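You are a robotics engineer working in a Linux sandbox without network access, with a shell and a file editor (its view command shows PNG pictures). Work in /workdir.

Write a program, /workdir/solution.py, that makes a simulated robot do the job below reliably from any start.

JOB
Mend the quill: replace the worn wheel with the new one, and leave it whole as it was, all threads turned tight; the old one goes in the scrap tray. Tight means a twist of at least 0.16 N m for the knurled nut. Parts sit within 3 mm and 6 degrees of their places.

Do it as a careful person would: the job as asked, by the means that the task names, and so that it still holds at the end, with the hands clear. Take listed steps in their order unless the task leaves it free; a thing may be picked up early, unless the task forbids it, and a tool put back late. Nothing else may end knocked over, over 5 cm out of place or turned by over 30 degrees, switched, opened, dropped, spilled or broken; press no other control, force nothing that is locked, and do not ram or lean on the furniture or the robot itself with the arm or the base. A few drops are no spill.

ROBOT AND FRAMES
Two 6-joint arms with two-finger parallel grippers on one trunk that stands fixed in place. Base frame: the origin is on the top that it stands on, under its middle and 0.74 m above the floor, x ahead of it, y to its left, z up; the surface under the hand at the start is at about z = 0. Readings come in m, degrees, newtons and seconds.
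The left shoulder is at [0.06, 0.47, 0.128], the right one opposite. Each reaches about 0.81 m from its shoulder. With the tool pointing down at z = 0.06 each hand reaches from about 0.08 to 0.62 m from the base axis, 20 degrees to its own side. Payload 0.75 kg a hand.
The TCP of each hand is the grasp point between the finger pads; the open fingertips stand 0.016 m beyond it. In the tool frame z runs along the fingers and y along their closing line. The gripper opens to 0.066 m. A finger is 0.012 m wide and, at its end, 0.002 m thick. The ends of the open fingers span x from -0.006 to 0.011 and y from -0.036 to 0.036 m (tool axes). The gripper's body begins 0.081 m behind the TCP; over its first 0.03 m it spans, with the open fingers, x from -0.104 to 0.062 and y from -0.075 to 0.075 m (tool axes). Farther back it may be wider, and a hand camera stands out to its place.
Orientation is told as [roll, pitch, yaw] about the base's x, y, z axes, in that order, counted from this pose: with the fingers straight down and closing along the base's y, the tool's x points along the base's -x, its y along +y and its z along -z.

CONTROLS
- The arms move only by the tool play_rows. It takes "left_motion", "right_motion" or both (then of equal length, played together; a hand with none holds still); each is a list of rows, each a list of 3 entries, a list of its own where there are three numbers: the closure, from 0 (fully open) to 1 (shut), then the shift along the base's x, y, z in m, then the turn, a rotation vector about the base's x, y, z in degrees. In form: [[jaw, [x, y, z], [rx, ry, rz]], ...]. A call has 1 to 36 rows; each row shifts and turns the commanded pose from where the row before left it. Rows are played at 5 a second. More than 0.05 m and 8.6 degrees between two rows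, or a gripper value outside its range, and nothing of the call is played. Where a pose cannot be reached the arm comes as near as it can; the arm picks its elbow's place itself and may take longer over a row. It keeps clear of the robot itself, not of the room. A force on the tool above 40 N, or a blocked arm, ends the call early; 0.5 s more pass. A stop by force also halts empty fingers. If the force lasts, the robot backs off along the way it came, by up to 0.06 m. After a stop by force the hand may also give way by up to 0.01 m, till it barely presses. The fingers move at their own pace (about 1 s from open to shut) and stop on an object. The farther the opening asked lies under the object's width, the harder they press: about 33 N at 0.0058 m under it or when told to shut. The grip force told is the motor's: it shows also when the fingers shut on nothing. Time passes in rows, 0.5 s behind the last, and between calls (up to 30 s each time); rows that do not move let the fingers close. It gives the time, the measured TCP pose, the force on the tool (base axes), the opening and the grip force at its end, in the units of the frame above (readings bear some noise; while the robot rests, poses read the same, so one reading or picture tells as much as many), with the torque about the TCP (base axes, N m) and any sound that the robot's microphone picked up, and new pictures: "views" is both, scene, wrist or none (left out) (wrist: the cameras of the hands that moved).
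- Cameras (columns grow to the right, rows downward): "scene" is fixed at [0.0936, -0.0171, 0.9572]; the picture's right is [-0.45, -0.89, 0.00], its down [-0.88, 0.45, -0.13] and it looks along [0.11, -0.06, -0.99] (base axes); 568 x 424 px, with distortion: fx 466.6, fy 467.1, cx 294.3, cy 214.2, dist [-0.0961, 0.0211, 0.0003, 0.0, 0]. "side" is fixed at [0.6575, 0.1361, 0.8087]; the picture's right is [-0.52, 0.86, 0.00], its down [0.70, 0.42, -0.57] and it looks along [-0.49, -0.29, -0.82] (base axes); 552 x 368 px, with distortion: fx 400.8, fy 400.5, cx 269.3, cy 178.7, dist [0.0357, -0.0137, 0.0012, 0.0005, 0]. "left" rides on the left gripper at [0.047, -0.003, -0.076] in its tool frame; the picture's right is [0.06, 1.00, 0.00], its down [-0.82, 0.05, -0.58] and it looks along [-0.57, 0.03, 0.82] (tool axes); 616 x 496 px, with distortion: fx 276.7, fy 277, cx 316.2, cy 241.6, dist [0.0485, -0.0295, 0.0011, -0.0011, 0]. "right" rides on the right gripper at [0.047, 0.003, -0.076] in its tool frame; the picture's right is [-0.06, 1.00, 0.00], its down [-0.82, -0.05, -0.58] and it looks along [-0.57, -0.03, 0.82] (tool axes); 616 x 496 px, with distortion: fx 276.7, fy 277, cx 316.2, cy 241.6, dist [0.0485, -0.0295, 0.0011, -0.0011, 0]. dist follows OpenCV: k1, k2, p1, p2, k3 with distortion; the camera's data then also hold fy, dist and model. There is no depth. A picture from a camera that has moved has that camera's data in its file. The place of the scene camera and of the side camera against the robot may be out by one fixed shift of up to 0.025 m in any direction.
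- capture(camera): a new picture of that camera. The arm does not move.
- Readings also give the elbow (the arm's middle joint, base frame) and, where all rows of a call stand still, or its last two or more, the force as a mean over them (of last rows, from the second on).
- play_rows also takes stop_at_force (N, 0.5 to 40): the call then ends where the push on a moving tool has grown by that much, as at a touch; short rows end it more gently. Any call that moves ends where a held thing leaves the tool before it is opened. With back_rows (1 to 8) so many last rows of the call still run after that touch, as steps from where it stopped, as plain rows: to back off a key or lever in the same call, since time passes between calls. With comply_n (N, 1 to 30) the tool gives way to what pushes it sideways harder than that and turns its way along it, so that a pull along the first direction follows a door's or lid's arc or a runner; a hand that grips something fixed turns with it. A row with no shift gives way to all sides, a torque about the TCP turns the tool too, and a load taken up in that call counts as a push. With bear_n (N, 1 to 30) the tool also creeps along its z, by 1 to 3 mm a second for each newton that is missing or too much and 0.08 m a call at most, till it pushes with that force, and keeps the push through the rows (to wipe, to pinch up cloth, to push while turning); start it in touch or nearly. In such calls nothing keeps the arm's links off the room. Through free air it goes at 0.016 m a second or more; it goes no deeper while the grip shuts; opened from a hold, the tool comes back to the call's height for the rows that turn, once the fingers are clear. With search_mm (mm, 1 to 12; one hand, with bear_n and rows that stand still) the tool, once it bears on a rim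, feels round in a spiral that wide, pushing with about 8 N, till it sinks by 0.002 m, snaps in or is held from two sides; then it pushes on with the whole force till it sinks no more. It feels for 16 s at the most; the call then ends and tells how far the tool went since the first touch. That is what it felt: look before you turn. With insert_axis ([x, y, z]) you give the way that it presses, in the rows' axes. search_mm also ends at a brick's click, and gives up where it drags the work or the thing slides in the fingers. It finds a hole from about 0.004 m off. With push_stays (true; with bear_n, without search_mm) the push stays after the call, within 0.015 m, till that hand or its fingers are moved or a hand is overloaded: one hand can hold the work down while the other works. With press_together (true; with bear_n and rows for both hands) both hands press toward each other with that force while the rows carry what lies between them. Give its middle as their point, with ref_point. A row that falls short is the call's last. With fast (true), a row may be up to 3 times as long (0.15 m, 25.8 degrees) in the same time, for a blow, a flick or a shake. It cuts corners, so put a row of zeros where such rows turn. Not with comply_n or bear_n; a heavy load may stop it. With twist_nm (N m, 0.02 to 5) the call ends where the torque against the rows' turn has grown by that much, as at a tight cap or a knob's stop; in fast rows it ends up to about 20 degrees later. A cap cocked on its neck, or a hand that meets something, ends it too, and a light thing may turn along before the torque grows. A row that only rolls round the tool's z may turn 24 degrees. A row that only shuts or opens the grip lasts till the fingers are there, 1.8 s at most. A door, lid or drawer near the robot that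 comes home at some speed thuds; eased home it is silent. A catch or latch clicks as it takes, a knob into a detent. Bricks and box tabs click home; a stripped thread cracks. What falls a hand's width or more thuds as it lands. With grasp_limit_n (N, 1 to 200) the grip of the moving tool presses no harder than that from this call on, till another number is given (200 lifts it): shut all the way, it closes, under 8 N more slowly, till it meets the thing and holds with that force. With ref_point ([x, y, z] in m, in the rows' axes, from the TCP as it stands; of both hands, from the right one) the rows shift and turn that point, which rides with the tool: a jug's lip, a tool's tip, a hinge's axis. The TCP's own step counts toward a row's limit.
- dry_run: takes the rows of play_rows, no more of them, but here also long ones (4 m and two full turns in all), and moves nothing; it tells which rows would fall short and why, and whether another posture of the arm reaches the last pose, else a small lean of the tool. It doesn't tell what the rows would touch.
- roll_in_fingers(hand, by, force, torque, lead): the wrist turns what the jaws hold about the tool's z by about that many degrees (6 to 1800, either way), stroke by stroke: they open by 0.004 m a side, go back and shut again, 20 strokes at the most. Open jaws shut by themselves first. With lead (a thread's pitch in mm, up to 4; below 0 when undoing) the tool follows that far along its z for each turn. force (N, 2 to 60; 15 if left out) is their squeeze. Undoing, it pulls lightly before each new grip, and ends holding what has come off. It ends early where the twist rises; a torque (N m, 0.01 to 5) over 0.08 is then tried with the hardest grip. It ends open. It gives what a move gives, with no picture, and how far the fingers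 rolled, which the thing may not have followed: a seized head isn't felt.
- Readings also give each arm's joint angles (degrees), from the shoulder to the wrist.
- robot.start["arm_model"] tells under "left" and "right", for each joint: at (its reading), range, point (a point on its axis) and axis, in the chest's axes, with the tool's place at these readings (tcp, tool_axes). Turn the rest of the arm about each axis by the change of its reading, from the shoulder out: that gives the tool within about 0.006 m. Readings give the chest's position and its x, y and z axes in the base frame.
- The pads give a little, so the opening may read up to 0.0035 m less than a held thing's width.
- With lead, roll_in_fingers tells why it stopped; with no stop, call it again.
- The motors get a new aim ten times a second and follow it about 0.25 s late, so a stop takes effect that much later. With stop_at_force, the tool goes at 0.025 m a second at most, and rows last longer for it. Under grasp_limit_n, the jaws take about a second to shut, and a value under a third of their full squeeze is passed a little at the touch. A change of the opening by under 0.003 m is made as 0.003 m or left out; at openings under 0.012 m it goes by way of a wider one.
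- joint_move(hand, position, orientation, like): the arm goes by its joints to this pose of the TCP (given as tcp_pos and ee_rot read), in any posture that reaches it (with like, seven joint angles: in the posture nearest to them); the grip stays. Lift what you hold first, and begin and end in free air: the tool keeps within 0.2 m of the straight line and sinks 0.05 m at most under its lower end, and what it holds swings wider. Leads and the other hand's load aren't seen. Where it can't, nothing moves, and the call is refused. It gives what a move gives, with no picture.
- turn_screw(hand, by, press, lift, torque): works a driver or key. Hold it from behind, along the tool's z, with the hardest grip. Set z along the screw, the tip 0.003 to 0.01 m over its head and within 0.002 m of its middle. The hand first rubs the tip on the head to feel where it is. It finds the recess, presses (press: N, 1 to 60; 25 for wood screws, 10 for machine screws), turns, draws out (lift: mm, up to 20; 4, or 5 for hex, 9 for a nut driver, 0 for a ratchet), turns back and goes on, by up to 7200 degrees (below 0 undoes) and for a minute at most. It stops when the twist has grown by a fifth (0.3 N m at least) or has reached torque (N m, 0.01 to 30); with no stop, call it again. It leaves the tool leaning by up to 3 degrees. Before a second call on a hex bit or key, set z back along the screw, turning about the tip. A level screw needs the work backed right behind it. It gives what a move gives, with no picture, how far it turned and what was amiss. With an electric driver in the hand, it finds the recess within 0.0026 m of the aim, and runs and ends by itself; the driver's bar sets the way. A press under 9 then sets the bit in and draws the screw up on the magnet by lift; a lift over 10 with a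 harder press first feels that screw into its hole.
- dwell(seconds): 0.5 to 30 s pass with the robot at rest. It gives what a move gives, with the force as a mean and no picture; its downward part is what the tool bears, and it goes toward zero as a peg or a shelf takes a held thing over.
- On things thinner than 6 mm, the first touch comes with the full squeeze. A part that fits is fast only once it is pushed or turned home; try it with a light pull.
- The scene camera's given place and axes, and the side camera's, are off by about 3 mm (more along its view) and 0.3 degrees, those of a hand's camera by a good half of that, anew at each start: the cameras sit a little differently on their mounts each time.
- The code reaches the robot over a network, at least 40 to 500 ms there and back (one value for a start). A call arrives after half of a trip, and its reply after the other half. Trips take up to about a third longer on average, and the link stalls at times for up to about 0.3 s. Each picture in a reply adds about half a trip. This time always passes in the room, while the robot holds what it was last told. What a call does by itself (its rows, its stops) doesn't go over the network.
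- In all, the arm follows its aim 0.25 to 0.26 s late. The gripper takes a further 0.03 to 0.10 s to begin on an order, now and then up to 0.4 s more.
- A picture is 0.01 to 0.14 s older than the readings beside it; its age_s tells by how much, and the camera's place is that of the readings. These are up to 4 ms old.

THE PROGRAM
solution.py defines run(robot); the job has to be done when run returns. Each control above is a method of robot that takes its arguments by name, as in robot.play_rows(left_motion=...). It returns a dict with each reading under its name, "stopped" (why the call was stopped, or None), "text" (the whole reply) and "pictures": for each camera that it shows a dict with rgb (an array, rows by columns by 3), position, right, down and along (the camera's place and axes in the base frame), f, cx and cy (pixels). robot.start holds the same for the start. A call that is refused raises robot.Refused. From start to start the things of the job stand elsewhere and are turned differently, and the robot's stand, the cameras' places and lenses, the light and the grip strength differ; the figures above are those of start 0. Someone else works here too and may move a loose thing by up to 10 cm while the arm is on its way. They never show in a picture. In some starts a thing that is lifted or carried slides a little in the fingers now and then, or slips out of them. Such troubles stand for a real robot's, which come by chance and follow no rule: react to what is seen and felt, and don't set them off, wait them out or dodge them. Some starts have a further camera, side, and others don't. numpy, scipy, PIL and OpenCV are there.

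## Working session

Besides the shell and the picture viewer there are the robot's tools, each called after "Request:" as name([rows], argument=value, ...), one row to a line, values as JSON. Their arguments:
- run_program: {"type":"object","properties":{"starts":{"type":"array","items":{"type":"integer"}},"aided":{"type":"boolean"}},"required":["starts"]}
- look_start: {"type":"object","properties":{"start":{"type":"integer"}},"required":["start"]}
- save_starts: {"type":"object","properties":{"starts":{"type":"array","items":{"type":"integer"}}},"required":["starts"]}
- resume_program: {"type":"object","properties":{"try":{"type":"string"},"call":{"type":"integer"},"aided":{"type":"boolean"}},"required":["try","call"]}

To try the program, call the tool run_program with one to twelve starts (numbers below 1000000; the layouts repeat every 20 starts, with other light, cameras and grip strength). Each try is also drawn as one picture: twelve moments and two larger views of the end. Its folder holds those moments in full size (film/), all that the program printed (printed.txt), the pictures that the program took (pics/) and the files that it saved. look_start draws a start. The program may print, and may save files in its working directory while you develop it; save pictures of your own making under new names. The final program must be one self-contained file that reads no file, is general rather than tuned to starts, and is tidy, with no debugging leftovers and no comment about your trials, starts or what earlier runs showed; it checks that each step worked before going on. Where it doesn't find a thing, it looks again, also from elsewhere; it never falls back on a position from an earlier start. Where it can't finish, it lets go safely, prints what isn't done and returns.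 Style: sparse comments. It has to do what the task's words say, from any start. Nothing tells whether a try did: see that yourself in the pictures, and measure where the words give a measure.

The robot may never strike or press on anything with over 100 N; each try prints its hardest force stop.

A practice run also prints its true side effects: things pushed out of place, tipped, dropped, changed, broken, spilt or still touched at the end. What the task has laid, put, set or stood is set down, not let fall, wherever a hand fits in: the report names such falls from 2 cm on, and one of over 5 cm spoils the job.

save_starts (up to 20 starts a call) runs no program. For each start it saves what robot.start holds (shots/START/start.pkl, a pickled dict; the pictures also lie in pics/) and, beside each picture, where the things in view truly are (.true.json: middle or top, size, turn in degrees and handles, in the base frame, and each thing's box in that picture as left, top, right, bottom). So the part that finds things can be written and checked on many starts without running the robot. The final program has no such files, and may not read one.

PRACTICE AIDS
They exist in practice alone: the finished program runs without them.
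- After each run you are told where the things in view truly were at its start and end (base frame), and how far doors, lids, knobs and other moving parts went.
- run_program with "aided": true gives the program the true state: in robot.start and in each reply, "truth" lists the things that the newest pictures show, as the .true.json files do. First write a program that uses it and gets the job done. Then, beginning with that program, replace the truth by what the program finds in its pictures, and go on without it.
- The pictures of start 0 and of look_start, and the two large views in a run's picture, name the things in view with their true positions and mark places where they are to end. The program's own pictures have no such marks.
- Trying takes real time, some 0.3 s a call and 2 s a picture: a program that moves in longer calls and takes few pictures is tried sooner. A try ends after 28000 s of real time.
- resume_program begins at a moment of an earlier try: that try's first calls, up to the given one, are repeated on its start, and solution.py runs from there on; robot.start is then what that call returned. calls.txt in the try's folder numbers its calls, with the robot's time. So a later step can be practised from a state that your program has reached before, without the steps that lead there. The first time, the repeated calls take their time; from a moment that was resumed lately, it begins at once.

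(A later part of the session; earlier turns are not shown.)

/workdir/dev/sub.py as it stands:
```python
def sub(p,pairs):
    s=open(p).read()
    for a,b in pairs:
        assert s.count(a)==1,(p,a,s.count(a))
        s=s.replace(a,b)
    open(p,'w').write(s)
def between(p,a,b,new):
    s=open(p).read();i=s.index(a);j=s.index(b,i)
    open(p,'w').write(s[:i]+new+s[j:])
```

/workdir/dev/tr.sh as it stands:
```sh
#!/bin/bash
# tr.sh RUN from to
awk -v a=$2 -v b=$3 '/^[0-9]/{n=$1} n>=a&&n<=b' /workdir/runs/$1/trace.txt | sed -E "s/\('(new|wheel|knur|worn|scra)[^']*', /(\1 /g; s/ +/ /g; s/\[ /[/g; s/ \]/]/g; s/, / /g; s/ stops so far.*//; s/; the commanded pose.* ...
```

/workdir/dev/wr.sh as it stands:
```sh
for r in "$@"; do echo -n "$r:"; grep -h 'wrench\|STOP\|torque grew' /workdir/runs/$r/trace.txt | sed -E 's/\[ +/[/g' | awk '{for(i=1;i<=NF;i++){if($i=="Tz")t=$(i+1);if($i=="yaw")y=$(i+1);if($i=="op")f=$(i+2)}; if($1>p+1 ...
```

```bash
cd /workdir
cat > dev/ev.sh <<'E'
for r in "$@"; do echo "== $r"; grep -h '===\|!!!\|stopped\|^ *inspect\|^ *in_tray' /workdir/runs/$r/trace.txt | sed -E 's/ +/ /g; s/=== checkpoint ([a-z_0-9]+).*/\1/; s/^([0-9]+) t[0-9]+ (.) ([a-z_.]+) tcp.*stopped in row [0-9]+ \([a-z ]*\): (.{25}).*/STOP \1 \3 \4/; s/(\.[0-9]{4})[0-9]+/\1/g; s/ ?in_tray ([A-Za-z]+) \[\(([0-9.]+).*/tray \1 \2/; s/ ?inspect /i:/' | tr '\n' '|' ; echo; done
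E
bash dev/ev.sh 014_start{6,17,12,18,9,15}; dev/tr.sh 014_start6 128 146 | cut -c1-150 | grep -v truth
```

```text
== 014_start6
remove_nut_3|i:nut -0.0014|remove_fla_115|i:flange -0.0008|remove_wor_145|i:worn wheel None|scrap_wor_162|tray False 0.2769|!!! Stopped: the worn wheel was not found|!!! Not done: putting it in the scrap tray, fitting the new wheel, fitting the flange, fitting the nut, tightening the nut|
== 014_start17
remove_nut_3|i:nut -0.0017|remove_fla_120|i:flange -0.0005|remove_wor_152|i:worn wheel None|scrap_wor_169|tray False 0.2510|!!! Stopped: the worn wheel was not found|!!! Not done: putting it in the scrap tray, fitting the new wheel, fitting the flange, fitting the nut, tightening the nut|
== 014_start12
remove_nut_3|i:nut -0.0013|remove_fla_109|i:flange -0.0006|STOP 125 remove.strip.draw_off.move the held thing left the t|!!! Trying again: the flange slipped out of the fingers|recover_fla_125|i:flange -0.0007|remove_fla_129|i:flange -0.0004|!!! Trying again: the fingers missed the flange|recover_fla_139|i:flange -0.0006|remove_fla_143|i:flange -0.0004|remove_wor_172|i:worn wheel 0.0002|scrap_wor_204|tray True 0.9570|fit_on_new_218|slide_on_new_234|i:new wheel -0.0002|fit_on_fla_263|slide_on_fla_276|i:flange -0.0021|fit_on_nut_302|slide_on_nut_323|STOP 325 fit_on.slide_on.travel.move the held thing left the t|!!! Trying again: the nut slipped out of the fingers|recover_nut_325|i:nut None|fit_on_nut_328|!!! Trying again: the nut could not be picked up|recover_nut_392|i:nut None|fit_on_nut_397|!!! Trying again: the nut could not be picked up|recover_nut_460|i:nut None|fit_on_nut_465|!!! Trying again: the nut could not be picked up|recover_nut_528|i:nut None|fit_on_nut_533|!!! Trying again: the nut could not be picked up|recover_nut_596|i:nut None|fit_on_nut_601|!!!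 Trying again: the nut could not be picked up|recover_nut_664|i:nut None|fit_on_nut_669|!!! Trying again: the nut could not be picked up|recover_nut_732|i:nut None|fit_on_nut_737|!!! Trying again: the nut could not be picked up|recover_nut_800|i:nut None|fit_on_nut_805|!!! Trying again: the nut could not be picked up|recover_nut_868|i:nut None|fit_on_nut_873|!!! Trying again: the nut could not be picked up|recover_nut_936|i:nut None|!!! Stopped: too many setbacks|!!! Not done: fitting the nut, tightening the nut|
== 014_start18
remove_nut_3|i:nut -0.0013|remove_fla_105|i:flange -0.0010|remove_wor_133|i:worn wheel 5.3076e-05|scrap_wor_167|tray True 0.6721|fit_on_new_184|STOP 209 fetch.put_aside.travel.move the held thing left the t|!!! Trying again: the new wheel slipped out of the fingers|recover_new_209|i:new wheel None|fit_on_new_213|slide_on_new_230|i:new wheel -0.0006|fit_on_fla_263|slide_on_fla_276|i:flange -0.0025|fit_on_nut_295|slide_on_nut_307|screw_down_nut_326|i:nut 0.0101|STOP 393 screw_down.roll_to the torque grew by the am|STOP 425 screw_down.roll_to the torque grew by the am|i:nut -0.0015|!!! The quill is mended and the worn wheel is in the scrap tray.|
== 014_start9
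remove_nut_3|i:nut -0.0014|!!! Trying again: the fingers missed the nut|recover_nut_32|i:nut 0.0035|remove_nut_36|i:nut -0.0013|remove_fla_137|i:flange -0.0015|remove_wor_168|i:worn wheel -0.0007|scrap_wor_206|tray True 0.9794|fit_on_new_219|slide_on_new_236|i:new wheel -0.0011|fit_on_fla_285|slide_on_fla_297|i:flange -0.0025|fit_on_nut_329|slide_on_nut_341|screw_down_nut_358|i:nut 0.0094|STOP 421 screw_down.roll_to the torque grew by the am|i:nut -0.0017|!!! The quill is mended and the worn wheel is in the scrap tray.|
== 014_start15
remove_nut_3|i:nut -0.0011|!!! Trying again: the fingers missed the nut|recover_nut_34|i:nut -0.0011|remove_nut_38|i:nut -0.0007|remove_fla_139|i:flange -0.0001|remove_wor_178|i:worn wheel -0.0001|scrap_wor_214|tray True 0.9290|fit_on_new_230|slide_on_new_250|i:new wheel -0.0008|fit_on_fla_281|slide_on_fla_293|i:flange -0.0010|fit_on_nut_316|slide_on_nut_329|screw_down_nut_349|i:nut 0.0104|STOP 414 screw_down.roll_to the torque grew by the am|i:nut -0.0019|!!! The quill is mended and the worn wheel is in the scrap tray.|
128 t206 l remove.strip.draw_off.move tcp [-0.2 0.4 130.7] yaw -56 tilt [0.1 0.1] foot [-0. 0.2 112.] ax [0.1 -0.3] F [2.1 -4.7 -7.6] Tz -0.06 op 0.03
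129 t207 l remove.strip.draw_off.move tcp [-0.4 1.4 141.1] yaw -56 tilt [-0. 0.2] foot [-0.2 1.1 122.4] ax [0.1 -0.4] F [-0.6 -0.6 -7.7] Tz -0.07 op 0
130 t209 l remove.strip.draw_off.move tcp [-0.2 0.4 152.8] yaw -56 tilt [-0. -0.3] foot [0. 0. 134.1] ax [0.2 0.1] F [-0.6 -0.5 -6.9] Tz 0.0 op 0.0389
131 t210 l remove.strip.draw_off.move tcp [-0.1 0.3 164.1] yaw -56 tilt [0.2 -0.4] foot [0.2 -0.2 145.4] ax [-0. 0.2] F [0.9 -0.7 -7.4] Tz 0.03 op 0.0
 stance [-67. 0.]
132 t211 l remove.put_aside.travel.move tcp [0.3 -0.4 182.3] yaw -57 tilt [0.2 -0.5] foot [0.6 -0.9 163.6] ax [-0.1 0.3] F [-0.3 -0.2 -7.1] Tz 0.01 op
133 t214 l remove.put_aside.travel.move tcp [-151.6 -50.5 69.9] yaw -67 tilt [0.8 -0.2] foot [-151.2 -50.9 51.3] ax [-0.7 0.] F [0.1 -1.2 4.2] Tz 0.01
 travel miss [0.59 5.08 6.26 -0.01 -0.71 0.03]
134 t215 l remove.put_aside.examine.look tcp [-152.8 -50.7 68.5] yaw -67 tilt [0.9 -0.3] foot [-152.3 -51.1 49.9] ax [-0.8 0.1] F [0.9 -2.1 3.5] Tz -0
 fit flange moved [0.34 0.09 -0.2 0.11 -0.14 -0.] share 0.97
 notice new wheel False [0.366 0.374 0.032]
 notice nut False [0.18 0.16 0.015]
135 t217 l put_aside.put.lower.move tcp [-152.5 -56.7 60.] yaw -67 tilt [0.3 -0.1] foot [-152.3 -56.8 41.5] ax [-0.2 0.1] F [-3.1 11.4 0.7] Tz 0.0 op 
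136 t218 l put_aside.put.lower.move tcp [-151.7 -55.5 51.8] yaw -67 tilt [0.1 -0.1] foot [-151.6 -55.6 33.3] ax [0. 0.1] F [0.9 -2.2 2.7] Tz 0.01 op 0
137 t220 l put_aside.put.lower.move tcp [-152.8 -54.7 41.] yaw -67 tilt [-0. 0.1] foot [-152.8 -54.6 22.5] ax [0.2 -0.2] F [1. -1.3 3.6] Tz 0.01 op 0.
138 t222 l put_aside.put.lower.move tcp [-152.8 -54.6 31.4] yaw -67 tilt [-0.1 0.2] foot [-152.7 -54.5 12.9] ax [0.2 -0.3] F [-0.4 0. 3.7] Tz 0.0 op 0
139 t223 l put_aside.put.lower.move tcp [-152.6 -55.3 25.7] yaw -67 tilt [-0. 0.2] foot [-152.6 -55.2 7.2] ax [0.2 -0.3] F [0.6 -1.7 4.2] Tz 0.02 op 0
 lower left -0.8
140 t224 l put_aside.put.lower.move tcp [-152.4 -55.9 21.4] yaw -67 tilt [0.1 -0.] foot [-152.3 -55.9 3.] ax [0. -0.] F [1.2 -1.6 4.5] Tz 0.05 op 0.03
141 t225 l put_aside.put.lower.move tcp [-152.3 -55.7 18.2] yaw -67 tilt [0.1 -0.] foot [-152.2 -55.7 -0.3] ax [0. -0.] F [0.1 -1.1 9.8] Tz 0.05 op 0.
142 t226 l put_aside.put.lower.move tcp [-152.2 -55.8 18.2] yaw -67 tilt [0.1 -0.1] foot [-152. -55.8 -0.3] ax [-0. 0.1] F [-0.6 -3.5 17.] Tz 0.14 op 
143 t227 l put_aside.put.lower.relax tcp [-152.2 -55.8 18.2] yaw -67 tilt [0.1 -0.1] foot [-152. -55.8 -0.3] ax [-0. 0.1] F [-0.3 -3.1 -0.1] Tz -0.01 
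 lower left 11.7
144 t229 l put_aside.put.release.grip tcp [-152. -55.8 18.3] yaw -67 tilt [0.1 -0.1] F [-0.1 -1.4 -0.9] Tz 0.06 op 0.052 0.1 
145 t230 l put.release.lift.move tcp [-151.6 -55.7 42.6] yaw -67 tilt [0.3 0.] F [0.2 -0.8 -6.5] Tz 0.0 op 0.052 0.0 
=== checkpoint remove_wor_145 call 145
146 t231 l engage.park.travel.move tcp [-150.9 -55.5 62.2] yaw -67 tilt [-0.2 -0.1] F [-0.4 0. -6.5] Tz 0.0 op 0.052 0.1 
```

```bash
cd /workdir && wc -l dev/src/*.py && cat dev/build.sh && ls runs
```

```text
   66 dev/src/a_base.py
  173 dev/src/b_view.py
   52 dev/src/c_quill.py
  120 dev/src/d_parts.py
  238 dev/src/e_arm.py
  171 dev/src/f_bench.py
  456 dev/src/g_job.py
 1276 total
#!/bin/bash
cd /workdir/dev; cat src/*.py $1 > ../solution.py
002_start8
003_start5
003_start8
004_start4
005_start4
006_start4
007_start4
007_start6
007_start7
008_start4
009_start4
010_start4
011_start4
012_start4
012_start5
013_start0
013_start19
013_start2
014_start1
014_start10
014_start11
014_start12
014_start13
014_start14
014_start15
014_start17
014_start18
014_start3
014_start6
014_start9
```

```bash
cd /workdir && cat dev/src/a_base.py dev/src/b_view.py dev/src/c_quill.py dev/src/d_parts.py
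```

```text
"""Replace the worn wheel of the grinding quill.

Each arm's joints are calibrated against the quill's base plate with the hand camera. The arm nearer
to the quill strips and rebuilds it; the arm nearer to the scrap tray takes the worn wheel there.
"""
import itertools

import cv2
import numpy as np
from numpy.linalg import inv, norm
from scipy.ndimage import map_coordinates
from scipy.spatial.transform import Rotation

UP = np.array([0.0, 0.0, 1.0])
DOWNWARD = np.diag([-1.0, 1.0, -1.0])
DEG = np.pi / 180


class Trouble(Exception):
    """The job cannot be finished."""


class Setback(Exception):
    """A step did not work and has to be tried again."""


def frame(rotation=np.eye(3), place=(0, 0, 0)):
    pose = np.eye(4)
    pose[:3, :3], pose[:3, 3] = rotation, place
    return pose


def spin(vector):
    return Rotation.from_rotvec(vector).as_matrix()


def apply(pose, points):
    return np.asarray(points) @ pose[:3, :3].T + pose[:3, 3]


def nudged(pose, step):
    """The pose shifted by step[:3] and turned about its own origin by step[3:]."""
    return frame(spin(step[3:]) @ pose[:3, :3], pose[:3, 3] + step[:3])


def raised(pose, height):
    return frame(pose[:3, :3], pose[:3, 3] + UP * height)


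def gap(start, end):
    """The step that nudges start into end."""
    return np.r_[end[:3, 3] - start[:3, 3], Rotation.from_matrix(end[:3, :3] @ start[:3, :3].T).as_rotvec()]


def hand_pose(xy, z, yaw, lean=0.0):
    """Fingers down, or leaning out toward the heading yaw, in which the hand camera looks."""
    return frame(spin(UP * yaw) @ spin([0, -lean, 0]) @ DOWNWARD, [xy[0], xy[1], z])


def heading(angle):
    return np.array([np.cos(angle), np.sin(angle)])


def bearing(vector):
    return np.arctan2(vector[1], vector[0])


# ---------------------------------------------------------------- pictures

class View:
    """A picture with its lens and its camera's pose."""

    def __init__(self, picture):
        self.rgb = np.asarray(picture["rgb"], np.float32)
        self.focal = np.array([picture["f"], picture.get("fy", picture["f"])])
        self.centre = np.array([picture["cx"], picture["cy"]])
        self.dist = np.array(picture.get("dist", np.zeros(5)), float)
        axes = np.array([picture["right"], picture["down"], picture["along"]], float).T
        self.pose = frame(Rotation.from_matrix(axes).as_matrix(), picture["position"])
        self.channels = {}

    def project(self, points):
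        local = apply(inv(self.pose), points)
        flat = np.clip(local[..., :2] / np.maximum(local[..., 2:], 1e-3), -1.3, 1.3)
        x, y = flat[..., 0], flat[..., 1]
        k1, k2, p1, p2, k3 = self.dist
        r = x * x + y * y
        gain = 1 + r * (k1 + r * (k2 + r * k3))
        bent = [x * gain + 2 * p1 * x * y + p2 * (r + 2 * x * x), y * gain + p1 * (r + 2 * y * y) + 2 * p2 * x * y]
        return np.stack(bent, -1) * self.focal + self.centre

    def inside(self, pixels, margin=2):
        return ((pixels >= margin) & (pixels <= np.array(self.rgb.shape[1::-1]) - 1 - margin)).all(-1)

    def channel(self, name):
        if name not in self.channels:
            self.channels[name] = np.ascontiguousarray(CHANNELS[name](*np.moveaxis(self.rgb, 2, 0)), np.float32)
        return self.channels[name]

    def tints(self):
        """Lightness, blueness and redness on a log scale, so that light and colour cast only shift them."""
        r, g, b = np.moveaxis(np.log(self.rgb + 12), 2, 0)
        return np.dstack([(r + g + b) / 3, b - (r + g) / 2, r - g])

    def wood(self):
        """The tints of the bench's top."""
        tints = self.tints()[::4, ::4].reshape(-1, 3)
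        return np.median(tints[(np.abs(tints - WOOD) < [0.7, 0.2, 0.12]).all(1)], 0)

    def plan(self, image, grid, z):
        """The image as it would lie on the level z, and which cells it covers."""
        pixels = self.project(np.dstack([grid, np.full(grid.shape[:2], z)])).astype(np.float32)
        return cv2.remap(image, pixels, None, cv2.INTER_LINEAR, borderMode=cv2.BORDER_REPLICATE), self.inside(pixels, 0)


WOOD = np.array([4.5, -0.45, 0.23])
CHANNELS = {
    "light": lambda r, g, b: (r + g + b) / 3,
    "dark": lambda r, g, b: -np.minimum(r, 110),
    "gold": lambda r, g, b: np.maximum((r + g) / 2 - 1.8 * b, -40),
    "cool": lambda r, g, b: b - r,
    "warmth": lambda r, g, b: (r - b) / (r + g + b + 30),
}


def grid_about(centre, half, step):
    half = np.broadcast_to(half, 2)
    xs, ys = (np.arange(-round(h / step), round(h / step) + 1) * step + c for c, h in zip(centre, half))
    return np.stack(np.meshgrid(xs, ys, indexing="ij"), -1)


class Edges:
    """Points on a model's edges; the named channel falls from the left of the tangent to its right."""

    def __init__(self, points, tangents, channel, weight=1.0):
        self.points, self.tangents = np.array(points), np.array(tangents)
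        self.channel = np.broadcast_to(channel, len(self.points))
        self.weight = np.broadcast_to(weight, len(self.points))

    def __add__(self, other):
        return Edges(*(np.concatenate([getattr(self, key), getattr(other, key)])
                       for key in ("points", "tangents", "channel", "weight")))

    def __getitem__(self, keep):
        return Edges(self.points[keep], self.tangents[keep], self.channel[keep], self.weight[keep])


def polyline(corners, count, channel, weight=1.0):
    corners = np.array(corners, float)
    sides = np.diff(corners, axis=0)
    shares = (np.arange(count) + 1.0) / (count + 1)
    points = corners[:-1, None] + sides[:, None] * shares[:, None]
    return Edges(points.reshape(-1, 3), np.repeat(sides / norm(sides, axis=1)[:, None], count, 0), channel, weight)


def rectangle(x0, x1, half, z, count, channel, weight=1.0):
    return polyline([(x0, -half, z), (x1, -half, z), (x1, half, z), (x0, half, z), (x0, -half, z)], count, channel, weight)


def circle(radius, z, channel, weight=1.0, count=36, hole=False):
    angles = np.arange(count) * 2 * np.pi / count
    cos, sin = np.cos(angles), np.sin(angles)
    return Edges(np.c_[radius * cos, radius * sin, np.full(count, z)],
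                 np.c_[-sin, cos, np.zeros(count)] * (-1 if hole else 1), channel, weight)


def edge_normals(view, edges, pose):
    pixels = view.project(apply(pose, edges.points))
    along = view.project(apply(pose, edges.points + edges.tangents * 1e-4)) - pixels
    along /= norm(along, axis=1)[:, None] + 1e-12
    return pixels, along[:, ::-1] * [-1, 1]


def nearest_edges(view, edges, pixels, normals, reach):
    """How far along its normal each point finds its steepest edge, and how steep that is."""
    steps = np.arange(-reach - 1.5, reach + 1.51, 0.25)
    across = normals[:, None, None, ::-1] * [1, -1] * np.array([-0.8, 0, 0.8])[:, None]
    spots = pixels[:, None, None] + normals[:, None, None] * steps[:, None, None] + across
    values = np.zeros(spots.shape[:2])
    for name in set(edges.channel):
        some = edges.channel == name
        values[some] = map_coordinates(view.channel(name), [spots[some, ..., 1], spots[some, ..., 0]],
                                       order=1, mode="nearest").mean(2)
    fall, steps = values[:, :-8] - values[:, 8:], steps[4:-4]
    best = fall[:, 2:-2].argmax(1) + 2
    before, peak, after = (fall[np.arange(len(fall)), best + k] for k in (-2, 0, 2))
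    offsets = steps[best] + np.clip(0.25 * (before - after) / np.minimum(before - 2 * peak + after, -1e-6), -0.5, 0.5)
    return offsets, np.where((peak >= before) & (peak >= after), peak, 0)


def fit_edges(view, edges, pose, sigma, reaches, pivot=None):
    """Move a model onto its edges in the view, within the uncertainty sigma of a step about the pivot.

    Gives the new pose, the share of the edges that was found, and the step's information matrix.
    """
    pivot = frame(place=pose[:3, 3] if pivot is None else pivot)
    prior = np.diag(1 / np.maximum(sigma, 1e-7) ** 2)
    step, share, information = np.zeros(6), 0.0, np.zeros((6, 6))

    def moved(by):
        return nudged(pivot, by) @ inv(pivot) @ pose

    for reach in reaches:
        pixels, normals = edge_normals(view, edges, moved(step))
        offsets, steepness = nearest_edges(view, edges, pixels, normals, reach)
        shown = view.inside(pixels)
        trust = shown * edges.weight * np.clip((steepness - 4) / 10, 0, 1)
        slopes = np.stack([((view.project(apply(moved(step + e), edges.points)) - pixels) * normals).sum(1) / 1e-5
                           for e in np.eye(6) * 1e-5], 1)
        change = np.zeros(6)
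        for scale in np.geomspace(reach, max(0.4, reach / 5), 6):
            weights = trust / (1 + ((offsets - slopes @ change) / scale) ** 2) ** 2 / 0.4 ** 2
            information = slopes.T @ (slopes * weights[:, None])
            change = np.linalg.solve(information + prior, slopes.T @ (weights * offsets) - prior @ step)
        step = step + change
        found = (trust > 0.3 * edges.weight) & (np.abs(offsets - slopes @ change) < 0.9)
        share = (found * edges.weight).sum() / max((shown * edges.weight).sum(), 0.4 * edges.weight.sum(), 1e-9)
    return moved(step), share, information


def behind(eye, points, pose, solids):
    """Which points are hidden from the eye by upright cylinders (radius, foot, top) at this pose."""
    eye, points = apply(inv(pose), eye), apply(inv(pose), points)
    hidden = np.zeros(len(points), bool)
    for radius, foot, top in solids:
        for z in np.linspace(foot, top, 7):
            share = (z - eye[2]) / (points[:, 2] - eye[2])
            hidden |= (norm(eye[:2] + (points[:, :2] - eye[:2]) * share[:, None], axis=1) < radius) & (points[:, 2] < z - 0.001)
    return hidden


def peaks(score, count, spacing):
    score, found = score.copy(), []
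    for _ in range(count):
        i, j = np.unravel_index(score.argmax(), score.shape)
        found.append((i, j))
        score[max(0, i - spacing):i + spacing + 1, max(0, j - spacing):j + spacing + 1] = -np.inf
    return found


# ---------------------------------------------------------------- the quill

PLATE_TOP, SHOULDER_TOP, STUD_TOP = 0.008, 0.117, 0.1325
PLATE_HALF, BOLT_AT = np.array([0.05, 0.065]), np.array([0.04, 0.055])
LABEL = (-0.0477, -0.0361, 0.0309)
BODY = [(0.032, 0.008, 0.016), (0.027, 0.016, 0.048), (0.019, 0.048, 0.076), (0.011, 0.076, 0.118)]


def plate_edges():
    edges = rectangle(*LABEL, PLATE_TOP, 7, "light")
    edges += rectangle(-PLATE_HALF[0], *PLATE_HALF, PLATE_TOP, 10, "cool", 0.1)
    for signs in itertools.product((-1, 1), repeat=2):
        corners = [(*(BOLT_AT * signs + 0.0079 * heading(k * np.pi / 3)), 0.0126) for k in range(7)]
        edges += polyline(corners, 3, "light")
    return edges


PLATE = plate_edges()


def find_plate(view, centre, half, yaws, scales=(1.0,), count=1):
    """The likeliest places of the base plate as (score, xy, yaw), best first."""
    step = 0.002
    grid = grid_about(centre, np.add(half, 0.1), step)
    light, shown = view.plan(np.sqrt(view.channel("light")), grid, PLATE_TOP)
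    warmth, _ = view.plan(cv2.GaussianBlur(view.channel("warmth"), (0, 0), 1), grid, PLATE_TOP)
    light, warmth = (np.where(shown, image, image[shown].mean() if shown.any() else 0) for image in (light, warmth))
    spots = light - cv2.blur(light, (13, 13))
    cells = grid_about((0, 0), 0.1, step)
    scores, choices = [], list(itertools.product(yaws, scales))
    for yaw, scale in choices:
        local = cells @ spin(UP * yaw)[:2, :2] / scale
        beyond = (np.abs(local) - PLATE_HALF).max(2)
        bolts = norm(np.abs(local) - BOLT_AT, axis=2) < 0.007
        label = (local[..., 0] > LABEL[0]) & (local[..., 0] < LABEL[1]) & (np.abs(local[..., 1]) < LABEL[2])
        drawn = np.float32(0.6 * (beyond > 0) + bolts + 0.7 * label)
        used = (beyond < 0.014) & (norm(local, axis=2) > 0.034)
        scores.append(correlation(warmth, beyond > 0, used) + correlation(spots, drawn - cv2.blur(drawn, (13, 13)), used))
    scores, middle = np.array(scores), grid[50:-50, 50:-50]
    best = scores.max(0)
    return [(best[cell], middle[cell], choices[scores[(slice(None), *cell)].argmax()][0]) for cell in peaks(best, count, 25)]


def correlation(image, template, used):
    """The normalised correlation of the template's used cells at each place of the image."""
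    image, mask = np.float32(image - image.mean()), np.float32(used)
    template = np.float32((template - template[used].mean()) * used)
    total, squares = (cv2.matchTemplate(layer, mask, cv2.TM_CCORR) for layer in (image, image * image))
    spread = np.maximum(squares - total ** 2 / mask.sum(), 0) + 0.02 * image.var() * mask.sum() + 1e-9
    return cv2.matchTemplate(image, template, cv2.TM_CCORR) / np.sqrt(spread * (template ** 2).sum())



# ---------------------------------------------------------------- the loose parts

class Part:
    """A round part. Its pose is at the middle of its top, with z along its axis.

    zones are rings (inner, outer, tints against the table's); walls are cylinders (radius, top, foot, is a hole)
    whose outline shows in the channel; bite is how far below its top the fingertips take it.
    """

    def __init__(self, name, radius, height, seat, bite, zones, channel, walls, marks=None):
        self.name, self.radius, self.height, self.seat, self.bite = name, radius, height, seat, bite
        self.zones, self.channel, self.walls, self.marks = zones, channel, walls, marks

    def edges(self, eye):
        """What shows of the part from a point in its own frame."""
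        found = [] if self.marks is None else [self.marks]
        for radius, top, foot, hole in self.walls:
            for z, facing in ((top, hole), (foot, not hole)):
                if z is not None:
                    rim = circle(radius, z, self.channel, count=48, hole=hole)
                    keep = (rim.points[:, :2] @ eye[:2] > radius ** 2) == facing
                    if hole:
                        other = foot if z == top else top
                        if other is not None:
                            through = eye + (rim.points - eye) * (other - eye[2]) / (z - eye[2])
                            keep &= norm(through[:, :2], axis=1) < radius - 0.0005
                    found.append(rim[keep])
        return sum(found[1:], found[0])

    def spot(self, view, centre, half, in_tray=False, count=1):
        """The likeliest places of the part by its colours as (score, xy), best first."""
        step, rim = 0.001, self.radius + 0.014
        cells = grid_about((0, 0), rim, step)
        grid = grid_about(centre, np.add(half, rim), step)
        tints, shown = view.plan(view.tints(), grid, TRAY_FLOOR * in_tray + self.height)
        radii = norm(cells, axis=2)
        used, drawn = (radii > self.radius + 0.004) & (radii < rim), np.tile(TRAY_TINTS * in_tray, (*radii.shape, 1))
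        for inner, outer, tint in self.zones:
            ring = (radii >= inner) & (radii < outer)
            drawn[ring], used = tint, used | ring
        mask, agreement, spread = np.float32(used), 0, 0
        for k, gain in enumerate((1, 2, 4)):
            image = np.float32((tints[..., k] - tints[..., k].mean()) * gain)
            template = np.float32((drawn[..., k] - drawn[used, k].mean()) * used * gain)
            total, squares = (cv2.matchTemplate(layer, mask, cv2.TM_CCORR) for layer in (image, image * image))
            agreement = agreement + 2 * cv2.matchTemplate(image, template, cv2.TM_CCORR)
            spread = spread + squares - total ** 2 / mask.sum() + (template ** 2).sum()
        score = agreement / spread * (cv2.matchTemplate(np.float32(shown), mask, cv2.TM_CCORR) > 0.8 * mask.sum())
        edge = len(cells) // 2
        return [(score[i, j], grid[i + edge, j + edge]) for i, j in peaks(score, count, 20)]

    def shows(self, view, top):
        """Whether the part's face has its colour where its top would be."""
        inner, outer, tint = self.zones[1]
        grid = grid_about(top[:2], outer, 0.001)
        radii = norm(grid - top[:2], axis=2)
        face = wood_and_red(view, grid, top[2])[0][(radii > inner) & (radii < outer)]
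        return np.median(norm((face - tint) * [1, 3, 4], axis=1)) < 0.6

    def fit(self, view, pose, sigma, steps):
        """The part's exact pose near the best of these steps from a guess, and the share of its edges found."""
        edges = self.edges(apply(inv(pose), view.pose[:3, 3]))
        poses = np.tile(pose, (len(steps), 1, 1))
        poses[:, :3, :3], poses[:, :3, 3] = spin(steps[:, 3:]) @ pose[:3, :3], pose[:3, 3] + steps[:, :3]
        pixels = view.project(edges.points @ poses[:, :3, :3].transpose(0, 2, 1) + poses[:, None, :3, 3])
        normals = edge_normals(view, edges, pose)[1]
        image = cv2.GaussianBlur(view.channel(self.channel), (0, 0), 1)
        before, after = (map_coordinates(image, (pixels + side * normals).T[::-1], order=1, mode="nearest") for side in (-1, 1))
        scores, fits = np.clip(before - after, -20, 20).sum(0), []
        while len(fits) < 4 and not (fits and fits[-1][1] > 0.75):
            best = scores.argmax()
            edges = self.edges(apply(inv(poses[best]), view.pose[:3, 3]))
            fits.append(fit_edges(view, edges, poses[best], sigma, [2.5, 2, 1.5])[:2])
            scores[np.abs(pixels - pixels[best]).max((1, 2)) < 4] = -np.inf
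        return max(fits, key=lambda fit: fit[1])


BLOTTER = circle(0.0215, 0, "light") + circle(0.0223, 0, "light", hole=True) + circle(0.0109, 0, "light", 0.5, 24, True)
NEW = Part("new wheel", 0.028, 0.032, 0.076, 0.018,
           [(0, 0.009, (-1.2, 0.24, 0)), (0.012, 0.021, (0.75, 0.29, -0.19)), (0.024, 0.028, (0.5, 0.25, 0))],
           "light", [], BLOTTER)
WORN = Part("worn wheel", 0.028, 0.032, 0.076, 0.018,
            [(0, 0.009, (-1.2, 0.34, -0.16)), (0.012, 0.021, (0.32, 0.23, -0.15)), (0.024, 0.028, (0.15, 0.3, -0.15))],
            "light", [], BLOTTER)
FLANGE = Part("flange", 0.02, 0.01, 0.108, 0.0072,
              [(0, 0.008, (-0.6, 0.12, -0.05)), (0.012, 0.019, (-0.74, 0.36, -0.17))],
              "dark", [(0.0203, -0.0005, -0.0095, False), (0.0105, -0.0005, -0.0095, True)])
NUT = Part("nut", 0.016, 0.015, 0.118, 0.01,
           [(0, 0.005, (-1.3, 0.1, -0.05)), (0.008, 0.015, (-0.35, -0.47, 0))],
           "gold", [(0.0164, -0.0005, -0.0105, False), (0.0066, 0, None, True)])

PARTS = [NEW, WORN, FLANGE, NUT]
TRAY_HALF, TRAY_FLOOR, TRAY_RIM = np.array([0.075, 0.06]), 0.004, 0.026
TRAY_TINTS = np.array([-0.35, -0.12, 0.66])


def wood_and_red(view, grid, z):
    """The tints on the level z against the bench's, which cells show the bench, and which the scrap tray."""
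    tints, shown = view.plan(cv2.GaussianBlur(view.tints(), (0, 0), 1), grid, z)
    tints = tints - view.wood()
    return tints, shown & (np.abs(tints) < [0.7, 0.17, 0.11]).all(2), shown & (tints[..., 2] > 0.33)


def find_tray(view, centre, half, pull=0.0):
    """The tray's middle and the share of it that shows; whatever is neither wood nor red may hide it.

    pull draws the result toward the centre where the view leaves it open.
    """
    step = 0.002
    grid, cells = grid_about(centre, np.add(half, 0.1), step), grid_about((0, 0), 0.1, step)
    _, wood, red = wood_and_red(view, grid, TRAY_RIM * 0.6)
    wood = cv2.morphologyEx(np.float32(wood), cv2.MORPH_OPEN, np.ones((7, 7)))
    share, grid = -np.inf, grid[50:-50, 50:-50]
    for yaw in np.arange(0, 180, 4) * DEG:
        inside = (np.abs(cells @ spin(UP * yaw)[:2, :2]) < TRAY_HALF).all(2)
        share = np.maximum(share, cv2.matchTemplate(red - wood, np.float32(inside), cv2.TM_CCORR) / inside.sum())
    score = share - pull * norm(grid - centre, axis=2)
    return grid[score >= score.max() - 0.005].mean(0), share.max()
```

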